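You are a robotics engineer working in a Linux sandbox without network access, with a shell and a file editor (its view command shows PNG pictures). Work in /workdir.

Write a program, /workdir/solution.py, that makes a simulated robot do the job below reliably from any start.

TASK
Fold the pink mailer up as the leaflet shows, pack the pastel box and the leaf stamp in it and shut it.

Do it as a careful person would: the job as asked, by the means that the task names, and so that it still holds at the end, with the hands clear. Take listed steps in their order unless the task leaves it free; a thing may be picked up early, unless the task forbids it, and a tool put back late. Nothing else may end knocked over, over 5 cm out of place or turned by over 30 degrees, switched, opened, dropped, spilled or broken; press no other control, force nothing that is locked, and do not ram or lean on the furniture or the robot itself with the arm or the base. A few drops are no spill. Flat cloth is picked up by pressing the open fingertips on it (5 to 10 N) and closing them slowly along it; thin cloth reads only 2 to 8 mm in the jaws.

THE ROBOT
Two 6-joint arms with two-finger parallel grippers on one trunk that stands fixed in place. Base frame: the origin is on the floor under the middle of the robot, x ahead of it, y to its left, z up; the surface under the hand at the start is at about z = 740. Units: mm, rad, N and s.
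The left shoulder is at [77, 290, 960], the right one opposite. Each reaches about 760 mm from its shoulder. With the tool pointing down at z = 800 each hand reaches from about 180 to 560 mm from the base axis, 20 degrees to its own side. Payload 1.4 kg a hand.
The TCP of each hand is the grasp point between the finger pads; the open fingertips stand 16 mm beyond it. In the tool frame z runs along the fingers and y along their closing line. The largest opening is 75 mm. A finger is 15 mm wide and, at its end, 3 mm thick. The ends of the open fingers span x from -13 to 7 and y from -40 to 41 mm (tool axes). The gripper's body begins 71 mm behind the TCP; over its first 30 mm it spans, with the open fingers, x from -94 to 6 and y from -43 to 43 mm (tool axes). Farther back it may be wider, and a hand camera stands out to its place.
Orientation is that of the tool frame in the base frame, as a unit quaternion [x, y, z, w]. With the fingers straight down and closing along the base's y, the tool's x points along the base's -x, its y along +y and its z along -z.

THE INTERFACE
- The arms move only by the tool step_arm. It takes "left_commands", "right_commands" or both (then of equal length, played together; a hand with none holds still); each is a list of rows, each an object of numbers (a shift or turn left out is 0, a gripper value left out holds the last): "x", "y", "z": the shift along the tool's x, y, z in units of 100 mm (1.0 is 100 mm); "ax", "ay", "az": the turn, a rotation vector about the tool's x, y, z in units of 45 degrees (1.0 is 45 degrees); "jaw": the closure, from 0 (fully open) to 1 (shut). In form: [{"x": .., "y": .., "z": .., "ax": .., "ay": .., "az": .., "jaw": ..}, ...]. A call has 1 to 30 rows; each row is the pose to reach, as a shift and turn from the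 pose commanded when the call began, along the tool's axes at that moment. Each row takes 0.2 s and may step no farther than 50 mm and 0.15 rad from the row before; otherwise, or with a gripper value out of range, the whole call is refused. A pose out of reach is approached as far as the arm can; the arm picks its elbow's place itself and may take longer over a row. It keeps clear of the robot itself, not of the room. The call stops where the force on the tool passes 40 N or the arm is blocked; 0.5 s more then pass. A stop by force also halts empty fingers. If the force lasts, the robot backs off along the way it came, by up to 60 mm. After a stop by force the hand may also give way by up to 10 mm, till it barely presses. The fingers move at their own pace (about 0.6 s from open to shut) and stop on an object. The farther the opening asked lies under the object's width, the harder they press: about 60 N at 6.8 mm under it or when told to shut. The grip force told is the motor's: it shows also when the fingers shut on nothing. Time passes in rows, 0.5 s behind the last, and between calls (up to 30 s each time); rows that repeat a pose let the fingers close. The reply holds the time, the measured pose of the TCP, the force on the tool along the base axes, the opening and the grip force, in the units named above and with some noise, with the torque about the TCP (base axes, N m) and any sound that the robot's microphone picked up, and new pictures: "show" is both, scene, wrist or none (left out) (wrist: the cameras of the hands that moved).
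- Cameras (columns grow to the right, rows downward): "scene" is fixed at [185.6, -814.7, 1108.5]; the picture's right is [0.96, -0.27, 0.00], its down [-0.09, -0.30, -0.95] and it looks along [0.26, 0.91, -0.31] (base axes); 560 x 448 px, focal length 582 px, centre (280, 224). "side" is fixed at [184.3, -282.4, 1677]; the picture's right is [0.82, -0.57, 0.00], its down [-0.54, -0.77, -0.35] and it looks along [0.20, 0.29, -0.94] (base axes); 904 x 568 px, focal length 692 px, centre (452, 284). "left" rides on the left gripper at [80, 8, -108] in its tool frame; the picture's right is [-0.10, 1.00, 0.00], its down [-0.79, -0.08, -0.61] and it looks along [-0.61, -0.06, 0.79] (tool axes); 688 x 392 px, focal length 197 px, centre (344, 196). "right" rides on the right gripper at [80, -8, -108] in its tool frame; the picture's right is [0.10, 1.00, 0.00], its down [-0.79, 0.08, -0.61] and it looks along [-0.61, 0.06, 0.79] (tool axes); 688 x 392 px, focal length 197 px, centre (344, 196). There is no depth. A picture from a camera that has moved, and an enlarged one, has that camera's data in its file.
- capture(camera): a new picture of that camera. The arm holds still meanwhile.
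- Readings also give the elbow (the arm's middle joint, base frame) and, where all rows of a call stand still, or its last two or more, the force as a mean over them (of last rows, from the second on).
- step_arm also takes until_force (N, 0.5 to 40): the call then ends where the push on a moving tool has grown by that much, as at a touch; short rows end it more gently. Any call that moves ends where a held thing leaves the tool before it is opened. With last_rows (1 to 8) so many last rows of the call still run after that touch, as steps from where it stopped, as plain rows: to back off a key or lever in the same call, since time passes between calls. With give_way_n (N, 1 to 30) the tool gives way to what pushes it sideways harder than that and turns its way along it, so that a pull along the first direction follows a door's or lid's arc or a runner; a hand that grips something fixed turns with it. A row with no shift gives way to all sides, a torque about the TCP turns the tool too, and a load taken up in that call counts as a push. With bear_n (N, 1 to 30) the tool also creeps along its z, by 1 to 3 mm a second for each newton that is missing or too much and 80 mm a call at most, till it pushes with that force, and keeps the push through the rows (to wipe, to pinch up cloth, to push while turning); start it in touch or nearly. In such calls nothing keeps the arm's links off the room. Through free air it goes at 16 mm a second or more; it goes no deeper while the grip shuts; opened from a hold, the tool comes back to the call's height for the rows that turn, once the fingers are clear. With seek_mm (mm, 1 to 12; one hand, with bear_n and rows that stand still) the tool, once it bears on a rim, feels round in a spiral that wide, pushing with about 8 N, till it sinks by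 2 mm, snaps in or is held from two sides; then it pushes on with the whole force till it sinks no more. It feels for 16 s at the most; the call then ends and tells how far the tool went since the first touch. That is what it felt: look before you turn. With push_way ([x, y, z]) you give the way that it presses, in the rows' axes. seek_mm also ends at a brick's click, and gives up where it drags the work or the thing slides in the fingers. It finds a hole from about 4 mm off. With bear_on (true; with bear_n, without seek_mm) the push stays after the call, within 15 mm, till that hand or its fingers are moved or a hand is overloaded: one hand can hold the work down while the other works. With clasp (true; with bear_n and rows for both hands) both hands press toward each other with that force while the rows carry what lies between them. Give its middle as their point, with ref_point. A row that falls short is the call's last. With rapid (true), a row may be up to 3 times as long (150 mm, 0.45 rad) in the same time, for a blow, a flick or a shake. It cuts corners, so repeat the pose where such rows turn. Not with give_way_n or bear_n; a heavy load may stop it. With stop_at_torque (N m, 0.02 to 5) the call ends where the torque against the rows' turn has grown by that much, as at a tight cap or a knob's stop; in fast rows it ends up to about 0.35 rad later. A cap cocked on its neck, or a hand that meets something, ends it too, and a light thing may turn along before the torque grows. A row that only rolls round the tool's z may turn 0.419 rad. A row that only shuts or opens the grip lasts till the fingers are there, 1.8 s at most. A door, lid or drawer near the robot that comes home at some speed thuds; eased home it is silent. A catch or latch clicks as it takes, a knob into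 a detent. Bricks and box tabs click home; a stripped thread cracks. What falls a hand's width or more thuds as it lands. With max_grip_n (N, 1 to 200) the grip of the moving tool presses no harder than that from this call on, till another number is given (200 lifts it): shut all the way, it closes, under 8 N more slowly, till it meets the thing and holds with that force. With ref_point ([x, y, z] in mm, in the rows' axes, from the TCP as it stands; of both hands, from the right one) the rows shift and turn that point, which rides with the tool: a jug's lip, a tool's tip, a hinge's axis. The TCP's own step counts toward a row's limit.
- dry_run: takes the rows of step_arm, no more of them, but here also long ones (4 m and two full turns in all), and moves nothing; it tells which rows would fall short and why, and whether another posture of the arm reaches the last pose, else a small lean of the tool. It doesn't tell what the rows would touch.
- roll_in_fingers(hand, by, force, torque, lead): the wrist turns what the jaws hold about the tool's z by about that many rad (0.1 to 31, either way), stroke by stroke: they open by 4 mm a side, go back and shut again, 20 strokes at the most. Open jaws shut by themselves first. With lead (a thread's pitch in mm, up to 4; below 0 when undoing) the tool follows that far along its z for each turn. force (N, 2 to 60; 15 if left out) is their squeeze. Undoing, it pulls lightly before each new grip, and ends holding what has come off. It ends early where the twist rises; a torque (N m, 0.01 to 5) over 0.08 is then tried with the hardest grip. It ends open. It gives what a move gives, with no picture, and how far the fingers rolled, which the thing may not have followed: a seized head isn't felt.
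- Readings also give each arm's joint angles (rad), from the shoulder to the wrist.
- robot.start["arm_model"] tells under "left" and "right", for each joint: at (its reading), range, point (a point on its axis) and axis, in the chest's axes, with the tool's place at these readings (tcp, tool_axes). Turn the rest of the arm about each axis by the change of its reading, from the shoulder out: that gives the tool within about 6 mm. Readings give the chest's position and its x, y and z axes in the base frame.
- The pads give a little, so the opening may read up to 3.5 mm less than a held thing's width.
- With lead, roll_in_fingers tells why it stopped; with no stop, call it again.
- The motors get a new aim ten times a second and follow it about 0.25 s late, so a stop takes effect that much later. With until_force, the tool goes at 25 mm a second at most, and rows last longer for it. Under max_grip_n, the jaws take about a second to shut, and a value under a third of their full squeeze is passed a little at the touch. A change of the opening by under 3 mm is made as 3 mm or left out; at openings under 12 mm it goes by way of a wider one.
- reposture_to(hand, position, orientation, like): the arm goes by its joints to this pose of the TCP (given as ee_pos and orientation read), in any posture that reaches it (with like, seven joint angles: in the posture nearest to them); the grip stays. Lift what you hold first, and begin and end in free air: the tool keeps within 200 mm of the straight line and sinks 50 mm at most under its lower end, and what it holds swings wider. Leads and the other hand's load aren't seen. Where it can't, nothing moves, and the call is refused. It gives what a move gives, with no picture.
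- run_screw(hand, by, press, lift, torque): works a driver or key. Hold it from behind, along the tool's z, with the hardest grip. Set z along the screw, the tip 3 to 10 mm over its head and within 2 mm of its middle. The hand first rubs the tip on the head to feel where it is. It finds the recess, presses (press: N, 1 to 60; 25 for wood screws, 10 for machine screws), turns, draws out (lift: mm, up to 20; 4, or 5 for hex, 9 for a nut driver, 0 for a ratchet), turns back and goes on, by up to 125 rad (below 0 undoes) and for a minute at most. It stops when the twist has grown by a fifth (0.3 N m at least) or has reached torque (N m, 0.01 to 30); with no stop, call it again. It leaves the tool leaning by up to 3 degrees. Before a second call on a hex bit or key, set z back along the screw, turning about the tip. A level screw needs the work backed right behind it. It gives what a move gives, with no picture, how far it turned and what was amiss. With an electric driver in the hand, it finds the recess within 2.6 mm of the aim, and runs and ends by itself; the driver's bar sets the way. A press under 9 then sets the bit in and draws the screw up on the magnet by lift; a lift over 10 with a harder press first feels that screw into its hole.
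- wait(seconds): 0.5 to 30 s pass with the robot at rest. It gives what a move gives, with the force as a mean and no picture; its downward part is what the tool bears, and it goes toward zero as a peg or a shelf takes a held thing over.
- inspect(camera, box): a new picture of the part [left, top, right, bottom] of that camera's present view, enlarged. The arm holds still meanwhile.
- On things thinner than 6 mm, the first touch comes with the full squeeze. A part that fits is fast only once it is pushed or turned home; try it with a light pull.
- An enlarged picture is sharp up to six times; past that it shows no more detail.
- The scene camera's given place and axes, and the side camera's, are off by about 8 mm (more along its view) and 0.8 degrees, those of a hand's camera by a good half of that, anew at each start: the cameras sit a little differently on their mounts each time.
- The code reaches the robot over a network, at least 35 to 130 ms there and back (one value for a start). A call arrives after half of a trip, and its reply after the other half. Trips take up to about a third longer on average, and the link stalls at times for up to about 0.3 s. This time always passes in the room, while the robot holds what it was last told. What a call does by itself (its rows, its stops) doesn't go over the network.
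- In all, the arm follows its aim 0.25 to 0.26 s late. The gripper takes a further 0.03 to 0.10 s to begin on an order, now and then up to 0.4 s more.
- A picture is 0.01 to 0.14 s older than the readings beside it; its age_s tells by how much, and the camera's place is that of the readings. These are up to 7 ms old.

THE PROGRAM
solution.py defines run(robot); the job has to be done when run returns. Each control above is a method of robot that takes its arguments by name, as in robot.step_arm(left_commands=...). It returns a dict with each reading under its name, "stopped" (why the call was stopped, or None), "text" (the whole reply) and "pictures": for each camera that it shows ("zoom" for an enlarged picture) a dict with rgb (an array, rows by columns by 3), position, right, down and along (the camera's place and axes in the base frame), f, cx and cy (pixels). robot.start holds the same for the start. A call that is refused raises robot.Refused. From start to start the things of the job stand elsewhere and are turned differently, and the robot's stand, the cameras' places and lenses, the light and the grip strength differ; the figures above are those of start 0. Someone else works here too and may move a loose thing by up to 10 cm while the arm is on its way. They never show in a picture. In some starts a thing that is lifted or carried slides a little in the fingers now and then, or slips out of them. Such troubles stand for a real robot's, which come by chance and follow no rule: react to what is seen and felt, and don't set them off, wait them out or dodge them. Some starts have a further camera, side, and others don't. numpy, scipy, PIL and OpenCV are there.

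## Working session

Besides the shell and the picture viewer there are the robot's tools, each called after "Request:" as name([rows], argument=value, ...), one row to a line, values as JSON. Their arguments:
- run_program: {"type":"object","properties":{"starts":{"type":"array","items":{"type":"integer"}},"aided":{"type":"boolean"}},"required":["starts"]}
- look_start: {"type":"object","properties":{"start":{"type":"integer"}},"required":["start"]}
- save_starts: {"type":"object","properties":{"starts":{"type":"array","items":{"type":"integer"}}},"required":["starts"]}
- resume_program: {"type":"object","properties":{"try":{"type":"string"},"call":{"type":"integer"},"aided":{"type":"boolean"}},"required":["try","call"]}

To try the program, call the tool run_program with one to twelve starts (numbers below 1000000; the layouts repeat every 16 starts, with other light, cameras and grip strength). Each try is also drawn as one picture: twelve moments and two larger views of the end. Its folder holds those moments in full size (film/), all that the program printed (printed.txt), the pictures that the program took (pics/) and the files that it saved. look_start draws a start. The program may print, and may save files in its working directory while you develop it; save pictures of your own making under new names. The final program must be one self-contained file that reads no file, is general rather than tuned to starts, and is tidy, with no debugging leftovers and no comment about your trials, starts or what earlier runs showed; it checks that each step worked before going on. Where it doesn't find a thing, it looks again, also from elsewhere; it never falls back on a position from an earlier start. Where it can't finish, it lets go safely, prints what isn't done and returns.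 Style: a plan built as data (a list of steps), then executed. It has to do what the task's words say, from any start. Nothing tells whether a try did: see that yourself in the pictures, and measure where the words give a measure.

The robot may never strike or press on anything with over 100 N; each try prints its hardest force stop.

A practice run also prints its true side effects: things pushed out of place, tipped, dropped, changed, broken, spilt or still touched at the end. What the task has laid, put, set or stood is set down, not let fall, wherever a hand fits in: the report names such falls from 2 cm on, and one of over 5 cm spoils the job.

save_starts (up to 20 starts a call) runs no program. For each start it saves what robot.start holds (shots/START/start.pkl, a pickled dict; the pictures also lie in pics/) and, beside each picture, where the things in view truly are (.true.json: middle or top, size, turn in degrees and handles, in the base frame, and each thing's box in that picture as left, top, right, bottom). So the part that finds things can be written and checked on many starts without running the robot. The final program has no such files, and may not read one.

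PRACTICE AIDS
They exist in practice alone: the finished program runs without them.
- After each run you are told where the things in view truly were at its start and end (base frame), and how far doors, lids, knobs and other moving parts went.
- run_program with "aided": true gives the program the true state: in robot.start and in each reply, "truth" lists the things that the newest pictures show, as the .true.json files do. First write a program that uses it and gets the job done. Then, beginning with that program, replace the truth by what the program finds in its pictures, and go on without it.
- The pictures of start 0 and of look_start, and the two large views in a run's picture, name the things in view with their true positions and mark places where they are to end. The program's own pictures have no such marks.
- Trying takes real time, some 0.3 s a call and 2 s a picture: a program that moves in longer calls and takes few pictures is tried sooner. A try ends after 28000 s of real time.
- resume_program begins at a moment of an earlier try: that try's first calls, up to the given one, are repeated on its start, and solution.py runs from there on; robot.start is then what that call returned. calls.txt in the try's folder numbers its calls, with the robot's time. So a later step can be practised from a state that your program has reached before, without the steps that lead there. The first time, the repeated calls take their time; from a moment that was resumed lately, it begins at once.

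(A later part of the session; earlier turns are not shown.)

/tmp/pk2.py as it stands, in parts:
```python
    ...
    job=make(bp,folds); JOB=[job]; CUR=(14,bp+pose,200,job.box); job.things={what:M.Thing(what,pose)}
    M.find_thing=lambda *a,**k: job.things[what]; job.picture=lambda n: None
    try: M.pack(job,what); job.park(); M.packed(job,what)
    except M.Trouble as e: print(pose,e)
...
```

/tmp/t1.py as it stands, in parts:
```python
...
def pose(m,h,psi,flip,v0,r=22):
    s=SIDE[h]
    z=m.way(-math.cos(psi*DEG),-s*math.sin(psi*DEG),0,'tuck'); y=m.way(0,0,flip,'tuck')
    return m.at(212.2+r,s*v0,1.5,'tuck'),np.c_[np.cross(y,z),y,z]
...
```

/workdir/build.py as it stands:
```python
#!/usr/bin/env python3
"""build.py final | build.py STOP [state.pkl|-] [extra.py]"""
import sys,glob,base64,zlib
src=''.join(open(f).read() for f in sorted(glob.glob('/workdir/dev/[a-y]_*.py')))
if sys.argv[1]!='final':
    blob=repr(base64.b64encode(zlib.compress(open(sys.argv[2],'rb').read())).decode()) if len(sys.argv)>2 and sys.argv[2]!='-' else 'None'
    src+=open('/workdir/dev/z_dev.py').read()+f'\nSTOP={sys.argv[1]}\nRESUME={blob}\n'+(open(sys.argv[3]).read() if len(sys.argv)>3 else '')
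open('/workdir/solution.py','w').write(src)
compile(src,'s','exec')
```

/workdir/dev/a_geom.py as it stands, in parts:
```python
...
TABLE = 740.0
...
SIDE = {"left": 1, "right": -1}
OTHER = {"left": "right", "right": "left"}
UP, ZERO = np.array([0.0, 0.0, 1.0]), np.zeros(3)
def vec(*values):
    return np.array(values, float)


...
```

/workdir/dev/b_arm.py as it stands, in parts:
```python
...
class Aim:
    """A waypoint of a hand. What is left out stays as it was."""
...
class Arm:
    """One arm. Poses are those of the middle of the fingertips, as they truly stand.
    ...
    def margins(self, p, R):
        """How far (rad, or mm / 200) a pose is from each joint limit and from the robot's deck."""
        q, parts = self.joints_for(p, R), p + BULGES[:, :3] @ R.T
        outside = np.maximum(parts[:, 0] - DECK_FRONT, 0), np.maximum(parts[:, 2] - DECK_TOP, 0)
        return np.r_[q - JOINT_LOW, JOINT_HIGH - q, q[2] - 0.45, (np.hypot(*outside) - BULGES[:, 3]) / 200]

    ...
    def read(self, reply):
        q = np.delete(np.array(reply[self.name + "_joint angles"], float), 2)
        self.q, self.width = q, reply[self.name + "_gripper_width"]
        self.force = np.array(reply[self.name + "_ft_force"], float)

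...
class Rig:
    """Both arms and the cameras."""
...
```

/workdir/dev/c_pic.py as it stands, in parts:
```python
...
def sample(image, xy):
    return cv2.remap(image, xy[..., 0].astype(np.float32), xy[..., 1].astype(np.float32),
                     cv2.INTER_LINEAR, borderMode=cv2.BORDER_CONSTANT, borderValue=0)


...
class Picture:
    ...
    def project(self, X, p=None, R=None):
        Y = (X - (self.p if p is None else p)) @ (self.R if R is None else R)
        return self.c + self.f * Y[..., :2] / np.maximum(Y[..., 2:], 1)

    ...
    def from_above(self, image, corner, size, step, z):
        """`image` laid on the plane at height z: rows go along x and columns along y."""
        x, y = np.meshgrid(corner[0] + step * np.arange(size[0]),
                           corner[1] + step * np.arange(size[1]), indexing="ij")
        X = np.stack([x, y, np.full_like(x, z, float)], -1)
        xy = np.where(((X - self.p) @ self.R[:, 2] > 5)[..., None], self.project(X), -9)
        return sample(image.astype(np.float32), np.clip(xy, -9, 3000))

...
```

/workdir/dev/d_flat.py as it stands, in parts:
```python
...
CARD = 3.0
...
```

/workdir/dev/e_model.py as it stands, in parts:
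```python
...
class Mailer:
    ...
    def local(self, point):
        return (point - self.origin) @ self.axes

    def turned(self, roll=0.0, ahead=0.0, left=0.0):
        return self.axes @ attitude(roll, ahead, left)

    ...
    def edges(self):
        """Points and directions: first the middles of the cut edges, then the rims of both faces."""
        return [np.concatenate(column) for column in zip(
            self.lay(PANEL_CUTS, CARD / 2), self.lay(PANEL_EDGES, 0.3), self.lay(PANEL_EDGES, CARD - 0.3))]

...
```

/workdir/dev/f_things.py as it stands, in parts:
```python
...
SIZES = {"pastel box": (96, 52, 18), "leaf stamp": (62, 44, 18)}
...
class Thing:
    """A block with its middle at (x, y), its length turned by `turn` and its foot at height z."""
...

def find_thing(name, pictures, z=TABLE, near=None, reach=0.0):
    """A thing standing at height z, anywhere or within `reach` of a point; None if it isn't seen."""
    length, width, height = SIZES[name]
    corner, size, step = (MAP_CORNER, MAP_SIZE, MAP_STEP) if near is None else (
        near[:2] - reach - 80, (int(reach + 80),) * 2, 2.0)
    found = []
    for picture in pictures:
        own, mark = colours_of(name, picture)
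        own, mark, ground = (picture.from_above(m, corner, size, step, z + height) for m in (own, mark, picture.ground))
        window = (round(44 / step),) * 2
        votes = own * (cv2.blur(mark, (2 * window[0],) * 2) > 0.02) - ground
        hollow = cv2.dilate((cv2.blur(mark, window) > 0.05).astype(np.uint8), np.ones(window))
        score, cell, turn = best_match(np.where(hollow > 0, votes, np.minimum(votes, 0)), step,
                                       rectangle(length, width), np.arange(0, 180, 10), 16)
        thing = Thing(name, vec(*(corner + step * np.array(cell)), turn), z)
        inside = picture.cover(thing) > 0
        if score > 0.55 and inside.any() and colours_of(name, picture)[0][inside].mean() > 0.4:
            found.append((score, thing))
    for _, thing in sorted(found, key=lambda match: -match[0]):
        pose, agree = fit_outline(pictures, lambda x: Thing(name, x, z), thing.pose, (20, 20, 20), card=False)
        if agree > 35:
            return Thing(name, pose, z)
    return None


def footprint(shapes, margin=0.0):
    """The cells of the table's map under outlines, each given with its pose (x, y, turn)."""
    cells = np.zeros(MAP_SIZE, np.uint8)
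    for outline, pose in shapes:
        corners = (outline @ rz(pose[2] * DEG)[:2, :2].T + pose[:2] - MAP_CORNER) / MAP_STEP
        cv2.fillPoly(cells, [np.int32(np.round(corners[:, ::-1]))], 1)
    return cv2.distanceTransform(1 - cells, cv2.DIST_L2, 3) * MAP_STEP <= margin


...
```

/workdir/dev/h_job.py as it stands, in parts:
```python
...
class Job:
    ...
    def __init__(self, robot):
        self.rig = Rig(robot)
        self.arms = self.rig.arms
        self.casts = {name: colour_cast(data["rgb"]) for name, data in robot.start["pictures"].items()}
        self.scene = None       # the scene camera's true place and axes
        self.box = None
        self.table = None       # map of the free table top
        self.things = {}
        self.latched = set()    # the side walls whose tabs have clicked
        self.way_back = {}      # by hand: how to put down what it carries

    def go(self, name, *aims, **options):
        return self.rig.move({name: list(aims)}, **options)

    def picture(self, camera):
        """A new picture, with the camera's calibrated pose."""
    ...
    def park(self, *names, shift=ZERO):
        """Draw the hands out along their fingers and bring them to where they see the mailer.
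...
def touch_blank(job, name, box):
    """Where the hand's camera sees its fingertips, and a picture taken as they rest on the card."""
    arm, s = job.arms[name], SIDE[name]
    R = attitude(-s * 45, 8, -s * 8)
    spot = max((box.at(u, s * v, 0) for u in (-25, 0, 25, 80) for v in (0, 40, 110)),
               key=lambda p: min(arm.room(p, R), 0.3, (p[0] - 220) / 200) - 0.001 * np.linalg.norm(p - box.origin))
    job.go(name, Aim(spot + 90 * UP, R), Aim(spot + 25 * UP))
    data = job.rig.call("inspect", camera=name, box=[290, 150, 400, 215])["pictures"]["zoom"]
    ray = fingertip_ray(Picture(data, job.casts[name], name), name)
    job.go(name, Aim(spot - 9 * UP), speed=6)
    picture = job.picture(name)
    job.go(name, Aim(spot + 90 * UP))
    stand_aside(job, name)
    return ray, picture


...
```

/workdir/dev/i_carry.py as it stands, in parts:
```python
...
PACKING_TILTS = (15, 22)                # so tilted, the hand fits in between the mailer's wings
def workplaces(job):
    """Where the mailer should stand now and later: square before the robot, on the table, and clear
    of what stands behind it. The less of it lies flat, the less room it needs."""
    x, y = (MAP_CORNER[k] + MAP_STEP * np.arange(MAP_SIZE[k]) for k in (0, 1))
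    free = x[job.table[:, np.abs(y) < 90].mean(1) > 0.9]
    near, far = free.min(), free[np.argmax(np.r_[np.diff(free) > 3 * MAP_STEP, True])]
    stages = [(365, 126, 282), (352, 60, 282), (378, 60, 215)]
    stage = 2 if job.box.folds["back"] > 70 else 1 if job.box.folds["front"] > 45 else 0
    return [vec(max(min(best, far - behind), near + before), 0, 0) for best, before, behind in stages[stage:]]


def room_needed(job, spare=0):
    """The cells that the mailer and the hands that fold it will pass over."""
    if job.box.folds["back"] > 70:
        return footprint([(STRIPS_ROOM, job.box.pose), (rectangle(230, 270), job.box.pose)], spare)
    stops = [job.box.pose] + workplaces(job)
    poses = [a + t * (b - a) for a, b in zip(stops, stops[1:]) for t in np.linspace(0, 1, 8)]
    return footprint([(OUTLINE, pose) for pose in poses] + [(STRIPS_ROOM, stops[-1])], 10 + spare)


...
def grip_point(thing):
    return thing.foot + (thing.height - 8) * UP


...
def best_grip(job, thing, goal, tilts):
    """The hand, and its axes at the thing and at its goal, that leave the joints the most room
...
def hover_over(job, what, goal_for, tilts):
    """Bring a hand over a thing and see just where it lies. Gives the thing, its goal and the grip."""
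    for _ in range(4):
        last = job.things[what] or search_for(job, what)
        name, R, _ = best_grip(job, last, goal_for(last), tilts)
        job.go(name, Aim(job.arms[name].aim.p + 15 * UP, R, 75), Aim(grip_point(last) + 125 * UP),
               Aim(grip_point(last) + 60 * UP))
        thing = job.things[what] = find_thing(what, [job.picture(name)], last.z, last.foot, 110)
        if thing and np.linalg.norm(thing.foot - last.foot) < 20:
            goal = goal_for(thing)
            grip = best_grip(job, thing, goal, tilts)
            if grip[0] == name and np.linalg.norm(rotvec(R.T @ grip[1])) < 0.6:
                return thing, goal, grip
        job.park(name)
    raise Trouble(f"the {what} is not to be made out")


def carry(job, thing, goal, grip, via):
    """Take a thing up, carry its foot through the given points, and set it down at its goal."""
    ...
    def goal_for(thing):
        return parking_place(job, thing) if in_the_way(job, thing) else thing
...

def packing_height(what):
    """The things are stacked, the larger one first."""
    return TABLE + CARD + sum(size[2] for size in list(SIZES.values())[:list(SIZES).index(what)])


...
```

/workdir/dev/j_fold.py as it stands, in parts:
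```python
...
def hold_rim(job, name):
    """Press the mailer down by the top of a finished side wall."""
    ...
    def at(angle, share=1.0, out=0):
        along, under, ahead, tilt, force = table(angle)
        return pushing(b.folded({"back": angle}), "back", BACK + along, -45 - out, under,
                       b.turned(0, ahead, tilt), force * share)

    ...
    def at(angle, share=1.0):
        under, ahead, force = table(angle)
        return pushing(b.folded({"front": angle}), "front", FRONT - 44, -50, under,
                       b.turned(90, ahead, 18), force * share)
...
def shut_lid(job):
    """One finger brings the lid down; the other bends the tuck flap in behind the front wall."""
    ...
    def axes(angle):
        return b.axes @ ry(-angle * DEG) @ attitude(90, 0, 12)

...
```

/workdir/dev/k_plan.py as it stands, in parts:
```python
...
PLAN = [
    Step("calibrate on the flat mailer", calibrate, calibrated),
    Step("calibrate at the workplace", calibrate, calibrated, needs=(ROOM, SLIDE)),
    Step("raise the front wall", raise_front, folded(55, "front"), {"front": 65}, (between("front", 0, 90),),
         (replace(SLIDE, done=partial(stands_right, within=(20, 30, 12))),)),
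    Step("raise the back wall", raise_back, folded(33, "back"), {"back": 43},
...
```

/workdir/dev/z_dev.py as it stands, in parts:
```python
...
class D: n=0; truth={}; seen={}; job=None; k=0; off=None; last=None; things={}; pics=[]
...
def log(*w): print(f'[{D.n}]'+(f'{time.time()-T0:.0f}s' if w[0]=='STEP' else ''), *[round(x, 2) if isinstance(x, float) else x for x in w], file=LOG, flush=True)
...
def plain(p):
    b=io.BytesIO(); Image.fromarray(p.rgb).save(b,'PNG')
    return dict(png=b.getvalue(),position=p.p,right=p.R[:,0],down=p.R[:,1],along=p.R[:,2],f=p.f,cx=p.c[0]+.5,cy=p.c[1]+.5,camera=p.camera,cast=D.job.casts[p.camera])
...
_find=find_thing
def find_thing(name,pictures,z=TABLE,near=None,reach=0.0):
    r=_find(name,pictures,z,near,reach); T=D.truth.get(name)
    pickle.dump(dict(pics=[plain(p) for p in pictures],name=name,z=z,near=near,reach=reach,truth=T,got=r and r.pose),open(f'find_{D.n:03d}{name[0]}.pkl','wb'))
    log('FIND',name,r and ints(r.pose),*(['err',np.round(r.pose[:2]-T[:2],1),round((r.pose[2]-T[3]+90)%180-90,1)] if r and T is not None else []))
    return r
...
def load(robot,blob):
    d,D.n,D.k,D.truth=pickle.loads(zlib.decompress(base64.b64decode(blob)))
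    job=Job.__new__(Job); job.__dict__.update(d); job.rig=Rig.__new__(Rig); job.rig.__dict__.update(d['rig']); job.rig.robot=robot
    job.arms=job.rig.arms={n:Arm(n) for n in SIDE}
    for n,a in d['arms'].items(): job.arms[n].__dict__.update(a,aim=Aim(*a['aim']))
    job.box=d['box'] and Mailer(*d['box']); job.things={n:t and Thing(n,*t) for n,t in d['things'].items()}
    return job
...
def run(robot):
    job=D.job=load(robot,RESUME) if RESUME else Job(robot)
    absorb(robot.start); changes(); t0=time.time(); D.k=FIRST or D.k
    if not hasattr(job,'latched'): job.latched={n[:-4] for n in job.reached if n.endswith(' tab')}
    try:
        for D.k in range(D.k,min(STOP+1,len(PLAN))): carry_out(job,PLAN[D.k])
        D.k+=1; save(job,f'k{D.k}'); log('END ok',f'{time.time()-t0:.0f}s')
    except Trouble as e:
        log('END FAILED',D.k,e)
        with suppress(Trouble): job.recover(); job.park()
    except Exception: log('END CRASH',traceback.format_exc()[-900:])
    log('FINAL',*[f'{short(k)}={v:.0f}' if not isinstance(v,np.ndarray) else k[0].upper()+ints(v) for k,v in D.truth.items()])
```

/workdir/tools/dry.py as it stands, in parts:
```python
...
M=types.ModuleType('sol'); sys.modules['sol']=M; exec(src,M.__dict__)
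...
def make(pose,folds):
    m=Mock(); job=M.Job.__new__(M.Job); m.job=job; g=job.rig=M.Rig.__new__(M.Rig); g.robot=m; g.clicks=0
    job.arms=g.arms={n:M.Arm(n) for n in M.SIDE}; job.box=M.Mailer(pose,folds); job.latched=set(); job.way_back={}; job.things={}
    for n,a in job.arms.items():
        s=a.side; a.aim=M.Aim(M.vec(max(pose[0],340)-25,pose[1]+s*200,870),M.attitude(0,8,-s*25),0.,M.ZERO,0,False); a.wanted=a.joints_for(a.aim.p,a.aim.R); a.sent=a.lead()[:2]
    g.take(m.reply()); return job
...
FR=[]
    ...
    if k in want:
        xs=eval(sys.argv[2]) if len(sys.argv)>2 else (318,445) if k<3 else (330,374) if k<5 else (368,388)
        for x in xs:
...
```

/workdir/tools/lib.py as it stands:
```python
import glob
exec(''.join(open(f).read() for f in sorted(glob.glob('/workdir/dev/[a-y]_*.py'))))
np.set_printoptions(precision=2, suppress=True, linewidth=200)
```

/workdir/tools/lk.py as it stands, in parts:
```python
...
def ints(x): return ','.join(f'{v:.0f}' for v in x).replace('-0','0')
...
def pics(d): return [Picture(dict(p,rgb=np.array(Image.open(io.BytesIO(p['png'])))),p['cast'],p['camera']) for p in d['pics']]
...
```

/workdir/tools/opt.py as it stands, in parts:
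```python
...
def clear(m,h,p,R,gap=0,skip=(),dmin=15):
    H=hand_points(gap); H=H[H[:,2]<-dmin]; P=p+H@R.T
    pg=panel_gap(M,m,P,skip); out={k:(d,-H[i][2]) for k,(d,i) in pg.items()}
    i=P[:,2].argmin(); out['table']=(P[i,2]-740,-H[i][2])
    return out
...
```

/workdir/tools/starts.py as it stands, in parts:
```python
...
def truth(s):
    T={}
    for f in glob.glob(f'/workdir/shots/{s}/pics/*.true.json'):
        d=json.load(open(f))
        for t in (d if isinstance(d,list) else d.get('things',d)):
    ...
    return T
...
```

View /workdir/v/a.png

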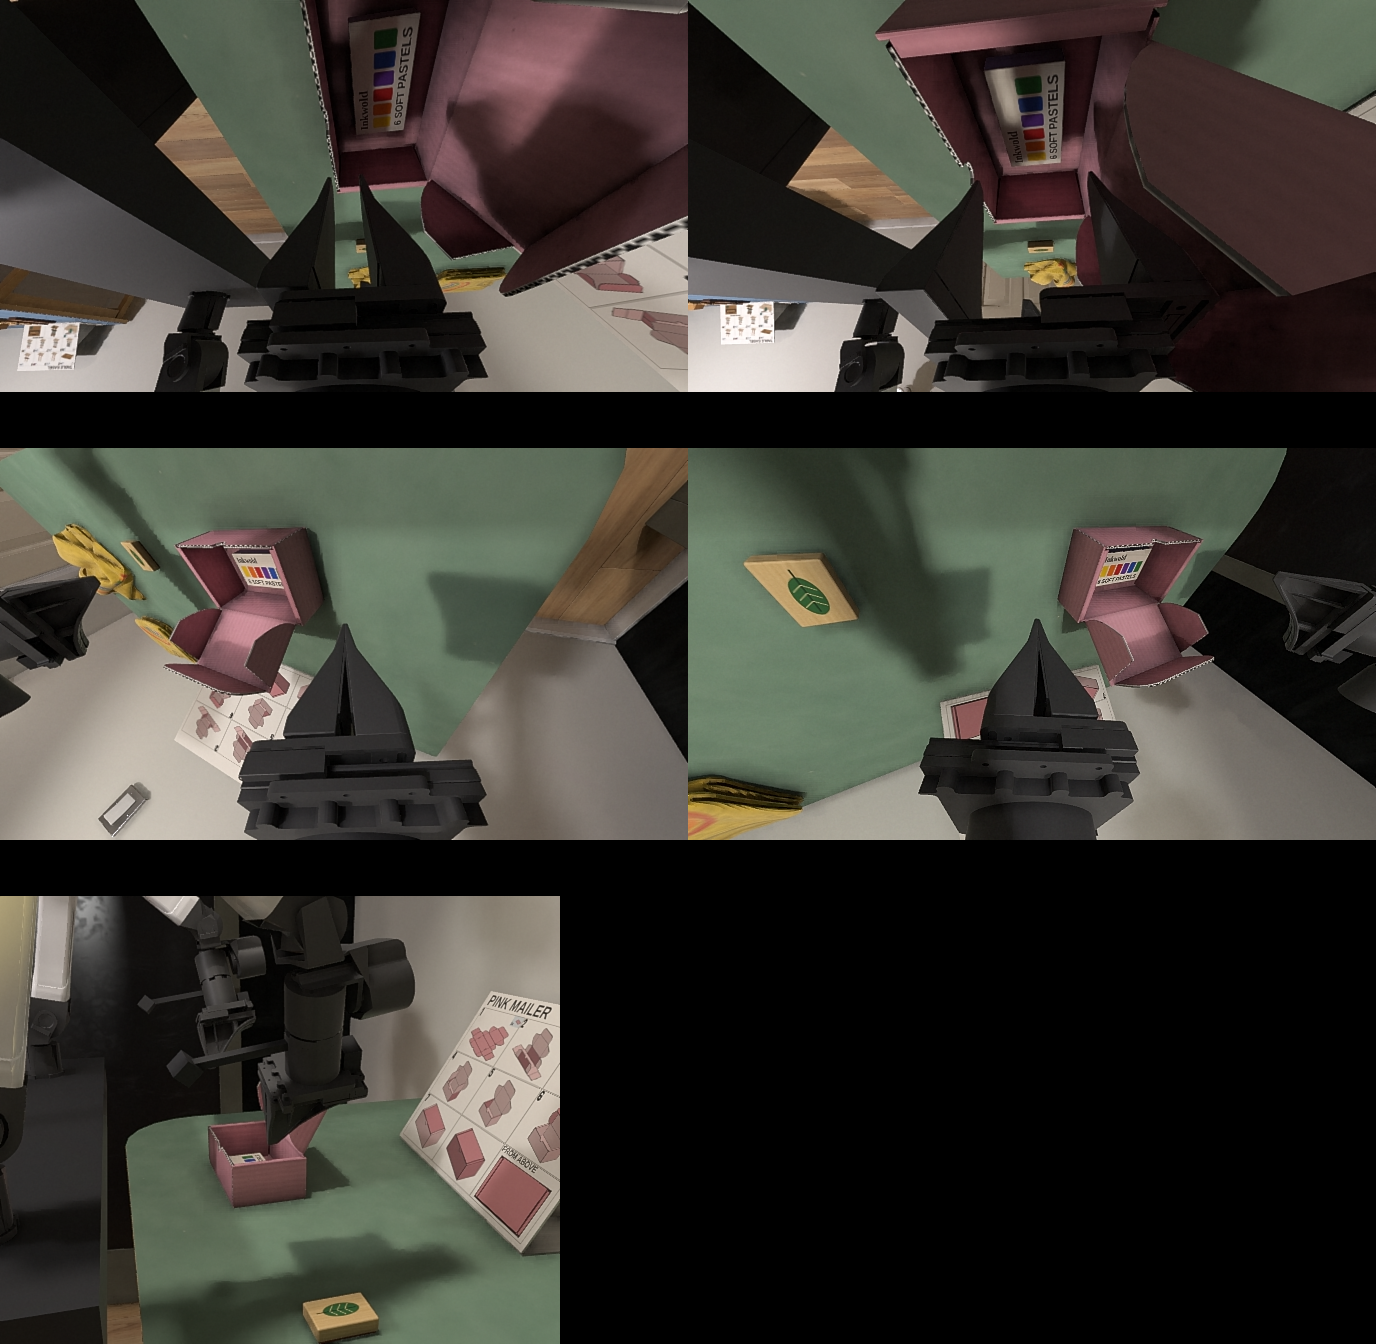

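```bash
cd /workdir; python3 - <<'E'
import sys; sys.path.append('tools'); from ed import *
rep('''def footprint(shapes''','''def top_view(picture, thing, spare=-2):
    """The colours of a thing's top and of `spare` mm round it, in its own axes, 2 mm to a cell."""
    along, across = np.meshgrid(*(np.arange(-size / 2 - spare, size / 2 + spare + 1, 2.0)
                                  for size in (thing.length, thing.width)), indexing="ij")
    X = thing.foot + np.stack([along, across, np.full_like(along, thing.height)], -1) @ thing.axes.T
    colours = np.dstack([picture.ab, 0.4 * np.log(picture.light + 4)]).astype(np.float32)
    return sample(colours, np.clip(picture.project(X), -9, 3000))


def find_by_print(picture, near, face, reach=60):
    """The thing whose top looks like `face`, within `reach` of where `near` lies; None if it isn't
    seen. Unlike its colours, its print is the same in the mailer's pink shade."""
    def match(turn):
        thing = Thing(near.name, (*near.pose[:2], turn), near.z)
        score = cv2.matchTemplate(top_view(picture, thing, reach - 2), face, cv2.TM_CCOEFF_NORMED)
        shift = 2 * vec(*np.unravel_index(score.argmax(), score.shape), reach / 2) - reach
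        return score.max(), *(thing.foot + thing.axes @ shift)[:2], turn
    rough = max(map(match, range(0, 360, 8)))[3]
    score, *pose = max(map(match, range(rough - 6, rough + 7, 2)))
    return Thing(near.name, pose, near.z) if score > 0.6 else None


def footprint(shapes''')
rep('''        thing = job.things[what] = find_thing(what, [job.picture(name)], last.z, last.foot, 110)
        if thing and np.linalg.norm(thing.foot - last.foot) < 20:
            goal = goal_for(thing)
''','''        picture = job.picture(name)
        thing = job.things[what] = find_thing(what, [picture], last.foot, 110)
        if thing and np.linalg.norm(thing.foot - last.foot) < 20:
            job.faces[what], goal = top_view(picture, thing), goal_for(thing)
''')
rep('''        self.things = {}
''','''        self.things = {}
        self.faces = {}         # by thing: the print on its top
''')
rep('''def find_thing(name, pictures, z=TABLE, near=None, reach=0.0):
    """A thing standing at height z, anywhere''','''def find_thing(name, pictures, near=None, reach=0.0):
    """A thing lying on the table, anywhere''')
rep("picture.from_above(m, corner, size, step, z + height) for m in (own, mark, picture.ground))","picture.from_above(m, corner, size, step, TABLE + height)\n                             for m in (own, mark, picture.ground))")
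rep("np.array(cell)), turn), z)","np.array(cell)), turn))")
rep("lambda x: Thing(name, x, z), thing.pose","partial(Thing, name), thing.pose")
rep("return Thing(name, pose, z)","return Thing(name, pose)")
rep('''def find_thing(name,pictures,z=TABLE,near=None,reach=0.0):
    r=_find(name,pictures,z,near,reach); T=D.truth.get(name)''','''_print=find_by_print
def find_by_print(picture,near,face):
    r=_print(picture,near,face); T=D.truth.get(near.name)
    pickle.dump(dict(pics=[plain(picture)],name=near.name,z=near.z,near=near.pose,face=face,truth=T,got=r and r.pose),open(f'print_{D.n:03d}{near.name[0]}.pkl','wb'))
    log('FIND in',near.name,r and ints(r.pose),*(['err',np.round(r.pose[:2]-T[:2],1),round((r.pose[2]-T[3]+90)%180-90,1)] if r and T is not None else []))
    return r
def find_thing(name,pictures,near=None,reach=0.0):
    z=TABLE; r=_find(name,pictures,near,reach); T=D.truth.get(name)''')
rep("    if not hasattr(job,'latched')","    if not hasattr(job,'faces'): job.faces={}\n    if not hasattr(job,'latched')")
cut('def packing_height(what):',None,'''def packing_place(box, what):
    """The things are stacked in the middle of the mailer, the larger one first."""
    under = sum(size[2] for size in list(SIZES.values())[:list(SIZES).index(what)])
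    return Thing(what, box.pose + (0, 0, 90), TABLE + CARD + under)


def pack(job, what):
    """While one hand holds the mailer, the other brings a thing over its front corner, in between
    the wings, and sets it down. One that lies badly in there is only set right."""
    b, thing, goal = job.box, job.things[what], packing_place(job.box, what)

    def beside(thing):
        return Thing(what, (*b.at(-45, math.copysign(200, b.local(thing.foot)[1]), 0)[:2], goal.pose[2]))
    inside = thing and thing.z > TABLE
    if inside:
        grip = best_grip(job, thing, goal, PACKING_TILTS)
    else:
        thing, stop, grip = hover_over(job, what, beside, PACKING_TILTS)
    name, s = grip[0], SIDE[grip[0]]
    doorway = [Aim(b.at(-45, s * 150, 125)), Aim(b.at(-45, 0, 115))]
    hold_rim(job, OTHER[name])
    if inside:
        job.go(name, Aim(R=grip[2], gap=thing.width + 13), *doorway, Aim(grip_point(thing) + 80 * UP))
        via = [goal.foot + 8 * UP]
    else:
        rise = stop if abs(b.local(thing.foot)[1]) > 130 else thing
        via = [rise.foot + 12 * UP, rise.foot + 80 * UP, b.at(-40, s * 15, 80), b.at(0, 0, 78)]
    carry(job, thing, goal, grip, via)
    job.go(name, *doorway[::-1])


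def packed(job, what):
    """Look into the mailer: does the thing lie there, clear of where the wings and the tuck go?"""
    b, last = job.box, job.things[what]
    if what not in job.faces:
        return False
    job.go("left", Aim(b.at(-40, 190, 140), b.turned(-90, 0, -15), 20), Aim(b.at(-30, 0, 115)))
    thing = find_by_print(job.picture("left"), packing_place(b, what), job.faces[what])
    job.go("left", Aim(b.at(-40, 170, 135)))
    job.park()
    job.things[what] = thing or (last if last and last.z == TABLE else None)
    if not thing:
        return False
    u, v, _ = b.local(thing.edges()[0]).T
    return u.min() > -44 and u.max() < 54 and np.abs(v).max() < 71
''')
E
cat tools/lk.py | head -30
```

```text
"""lk.py show file | lk.py eval glob : re-run looks offline"""
import sys,pickle,io,time,glob
exec(open('/workdir/tools/lib.py').read())
from PIL import Image
def ints(x): return ','.join(f'{v:.0f}' for v in x).replace('-0','0')
def short(n): return {'front':'F','back':'B','lid':'L','tuck':'T'}.get(n) or n[0]+{'front ear':'fe','back ear':'be','outer wall':'o','wall top':'t','inner wall':'i','wing':'w'}[n.split(' ',1)[1]]
def pics(d): return [Picture(dict(p,rgb=np.array(Image.open(io.BytesIO(p['png'])))),p['cast'],p['camera']) for p in d['pics']]
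def draw(P,bodies,half=190,out=560,centre=None):
    c=centre if centre is not None else bodies[0][0].at(0,0,50); x,y=P.project(c); q=half*P.f/np.linalg.norm(c-P.p)
    if P.camera!='scene': q*=1.05
    k=out/(2*q); A=np.array([[k,0,-k*(x-q)],[0,k,-k*(y-q*0.8)]]); im=cv2.warpAffine(P.rgb,A,(out,int(out*0.8)),flags=cv2.INTER_CUBIC)
    for b,col in bodies:
        if col is None: continue
        for shift,axes,o,h in b.slabs():
            xy=P.project(shift+o@axes[:,:2].T+h/2*axes[:,2])@A[:,:2].T+A[:,2]
            cv2.polylines(im,[np.int32(np.clip(xy,-3000,3000)*8)],True,col,1,cv2.LINE_AA,3)
    return im
def report(d,r):
    T=d['truth']
    if r is None: return 'FAILED'
    if 'M' not in T: return ' '.join(f'{short(k)}={v:.0f}' for k,v in r.folds.items() if any(k in c[0] for c in d['choices']))
    return ' '.join([str(np.round(r.pose-T['M'][:3],1))]+[f'{short(k)}={T[k]:.0f}{v-T[k]:+.0f}' for k,v in r.folds.items() if k in T and abs(v-T[k])>2.5])
def one(f):
    d=pickle.load(open(f,'rb')); t=time.time(); r=fit_mailer(pics(d),Mailer(*d['box']),d['choices'],d['reach'])
    return f"{f[5:-4].replace('_start','s').replace('/look','')} {report(d,r)} {time.time()-t:.0f}s"
if __name__=='__main__':
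    if sys.argv[1]=='show':
        rows=[]
        for f in sys.argv[3:]:
            d=pickle.load(open(f,'rb')); PP=pics(d); r=fit_mailer(PP,Mailer(*d['box']),d['choices'],d['reach']); print(report(d,r))
```

```bash
cd /workdir; cat > /tmp/t.py <<'E'
import sys; sys.argv=['','x']; __name__='x'
exec(open('/workdir/tools/lk.py').read())
d=pickle.load(open('runs/073_start0/find_435p.pkl','rb')); face=top_view(pics(d)[0],Thing(d['name'],d['got']))
for f in sorted(glob.glob('runs/073_start0/find_*p.pkl'))[1:]:
    d=pickle.load(open(f,'rb')); t=time.time(); P=pics(d)[0]; near=Thing(d['name'],(*d['near'][:2],0),743)
    r=find_by_print(P,near,face); T=d['truth']
    sc=r and cv2.matchTemplate(top_view(P,r),face,cv2.TM_CCOEFF_NORMED).max()
    print(f[-9:],r and np.round(r.pose[:2]-T[:2],1),r and round((r.pose[2]-T[3]+90)%180-90,1),sc,round(time.time()-t,2))
E
python3 /tmp/t.py; ls runs/073_start0/st*
```

```text
_462p.pkl [ 3.7 -4.5] 0.0 0.9381011 0.51
_466p.pkl [ 4.1 -4.2] 0.0 0.93294233 0.33
_492p.pkl [ 4.8 -3.3] 1.0 0.93249416 0.32
_496p.pkl [ 5.  -3.3] -1.0 0.9108441 0.37
_522p.pkl [ 3.3 -3.8] -1.0 0.92558956 0.58
_526p.pkl [ 3.1 -3.7] -1.0 0.9409735 0.38
runs/073_start0/st_328_k9.pkl
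runs/073_start0/st_357_k10.pkl
runs/073_start0/st_386_k11.pkl
runs/073_start0/st_398_k12.pkl
runs/073_start0/st_410_k13.pkl
runs/073_start0/st_418_k13.pkl
runs/073_start0/st_433_k14.pkl
runs/073_start0/st_464_k14.pkl
runs/073_start0/st_494_k14.pkl
runs/073_start0/st_524_k14.pklTraceback (most recent call last):
  File "/tmp/t.py", line 5, in <module>
    d=pickle.load(open(f,'rb')); t=time.time(); P=pics(d)[0]; near=Thing(d['name'],(*d['near'][:2],0),743)
                                                                                     ~~~~~~~~~^^^^
TypeError: 'NoneType' object is not subscriptable
```

```bash
cd /workdir; cat > /tmp/pk3.py <<'E'
import sys; sys.argv=['','99']
exec(open('/workdir/tools/dry.py').read().split("folds={}; want")[0])
folds={}
for st in M.PLAN[:14]: folds|=st.expected or {}
np.set_printoptions(precision=2,suppress=True,linewidth=200)
c2=M.Arm.command; L=[]
def cm(a,aim):
    r=c2(a,aim); 
    if a.name=='right': L.append((FR[-1][0],a.wanted.copy(),aim.p))
    return r
M.Arm.command=cm; M.Rig.move=mv
for bp in ((388,15,5),(388,-15,-5),(378,0,0),(365,0,0),(350,0,0),(350,15,5),(340,15,5),(340,-15,-5),(360,-30,-8)):
    job=make(bp,folds); L.clear(); M.shut_lid(job); k=int(np.argmax([l[0] for l in L]))
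    print(bp,round(L[k][0]),k,len(L),L[k][1],'min q3',min(l[1][2] for l in L).round(2),'ease',round(max(EASE)[0]),max(EASE)[1]); EASE.clear()
E
python3 /tmp/pk3.py; sed -i 's/M.find_thing=lambda \*a,\*\*k: job.things\[what\];/M.find_thing=lambda *a,**k: job.things[what]; M.top_view=lambda *a:0; M.find_by_print=lambda p,n,f:n; job.faces={};/; s/M.packed(job,what)/assert M.packed(job,what); M.pack(job,what)/' /tmp/pk2.py; python3 /tmp/pk2.py
```

```text
(388, 15, 5) 60 23 101 [ 0.77  1.06  0.48  1.35  1.5  -0.89] min q3 0.48 ease 1 r12
(388, -15, -5) 26 22 100 [ 0.71  0.89  0.8   1.21  1.52 -0.79] min q3 0.8 ease 0 r9
(378, 0, 0) 28 23 101 [ 0.75  0.91  0.76  1.23  1.51 -0.83] min q3 0.76 ease 0 r9
(365, 0, 0) 23 23 101 [ 0.77  0.84  0.88  1.17  1.52 -0.81] min q3 0.88 ease 0 r9
(350, 0, 0) 19 23 101 [ 0.79  0.78  0.99  1.13  1.52 -0.79] min q3 0.99 ease 0 r9
(350, 15, 5) 23 23 101 [ 0.83  0.85  0.87  1.18  1.51 -0.84] min q3 0.87 ease 0 r9
(340, 15, 5) 21 23 101 [ 0.84  0.81  0.94  1.15  1.51 -0.82] min q3 0.94 ease 0 r9
(340, -15, -5) 16 22 100 [ 0.78  0.69  1.15  1.06  1.54 -0.72] min q3 1.15 ease 0 r9
(360, -30, -8) 17 21 99 [ 0.71  0.71  1.12  1.07  1.54 -0.73] min q3 1.12 ease 0 r9
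14 carry:4 ease=-7 l13(378,0,0,290,200,0)
14 carry:6 ease=-7 l13(378,0,0,290,200,0); card=1 l lid(388,15,-5,523,264,90)
14 carry:9 ease=-7 l13(378,0,0,290,200,0); card=4 l lid(388,15,-5,523,264,90)
14 carry:15 ease=-7 l13(378,0,0,290,200,0); card=-1 l right wing(388,15,-5,290,200,0)
14 carry:20 card=-1 r left wing(388,15,-5,280,-190,90)
14 carry:22 card=-1 l right wing(368,-15,5,523,264,90)
14 carry:24 card=-1 l right wing(388,15,-5,290,200,0)
14 pack:16 card=3 l tuck(378,0,0,380,-361,0)
```

```bash
cd /workdir; python3 - <<'E'
import sys; sys.path.append('tools'); from ed import *
rep("q[2] - 0.45,","q[2] - 0.58,")
rep('''    stages = [(365, 126, 282), (352, 60, 282), (378, 60, 215)]
    stage = 2 if job.box.folds["back"] > 70 else 1 if job.box.folds["front"] > 45 else 0
''','''    stages = [(365, 126, 282), (350, 60, 282), (378, 60, 215), (358, 60, 215)]
    folds = job.box.folds
    stage = 3 if len(job.latched) == 2 else 2 if folds["back"] > 70 else 1 if folds["front"] > 45 else 0
''')
rep("stops = [job.box.pose] + workplaces(job)\n","stops = [job.box.pose] + workplaces(job)[:-1]\n")
rep('''def packing_place(box, what):''','''def packing_place(box, what, beside=0):''')
rep("Thing(what, box.pose + (0, 0, 90), TABLE + CARD + under)","Thing(what, (*box.at(0, beside, 0)[:2], box.pose[2] + 90), TABLE + CARD + under)")
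rep('''b.at(-40, s * 15, 80), b.at(0, 0, 78)]
    carry(job, thing, goal, grip, via)''','''b.at(-40, s * 15, 80), b.at(0, s * 8, 78)]
    carry(job, thing, packing_place(b, what, s * 8), grip, via)''')
rep("(330,374) if k<5 else (368,388)","(338,362) if k<5 else (368,388) if k<11 else (346,368,385)")
E
python3 /tmp/pk2.py; python3 tools/dry.py 4,11,12,13,16 2>&1 | cut -c1-200
```

```text
14 carry:4 ease=-7 l13(378,0,0,290,200,0)
14 carry:6 ease=-7 l13(378,0,0,290,200,0); card=1 l lid(388,15,-5,523,264,90)
14 carry:9 ease=-7 l13(378,0,0,290,200,0); card=4 l lid(388,15,-5,523,264,90)
14 carry:15 ease=-7 l13(378,0,0,290,200,0)
14 carry:22 card=4 l lid(388,15,-5,480,170,30)
14 pack:16 card=3 l tuck(378,0,0,380,-361,0)
4 hold_strip:3 force=-29 l(338,15,5)
4 set_back:15 force=-41 r(362,15,5); ease=-11 r12(362,-15,5)
16 shut_lid:19 force=-39 r(385,15,-5)
```

```bash
cd /workdir; sed -i 's/(350, 60, 282)/(343, 56, 282)/' dev/i_carry.py; ./build.py 16; nproc; free -g
```

```text
2
               total        used        free      shared  buff/cache   available
Mem:               3           0           3           0           0           3
Swap:              0           0           0
```

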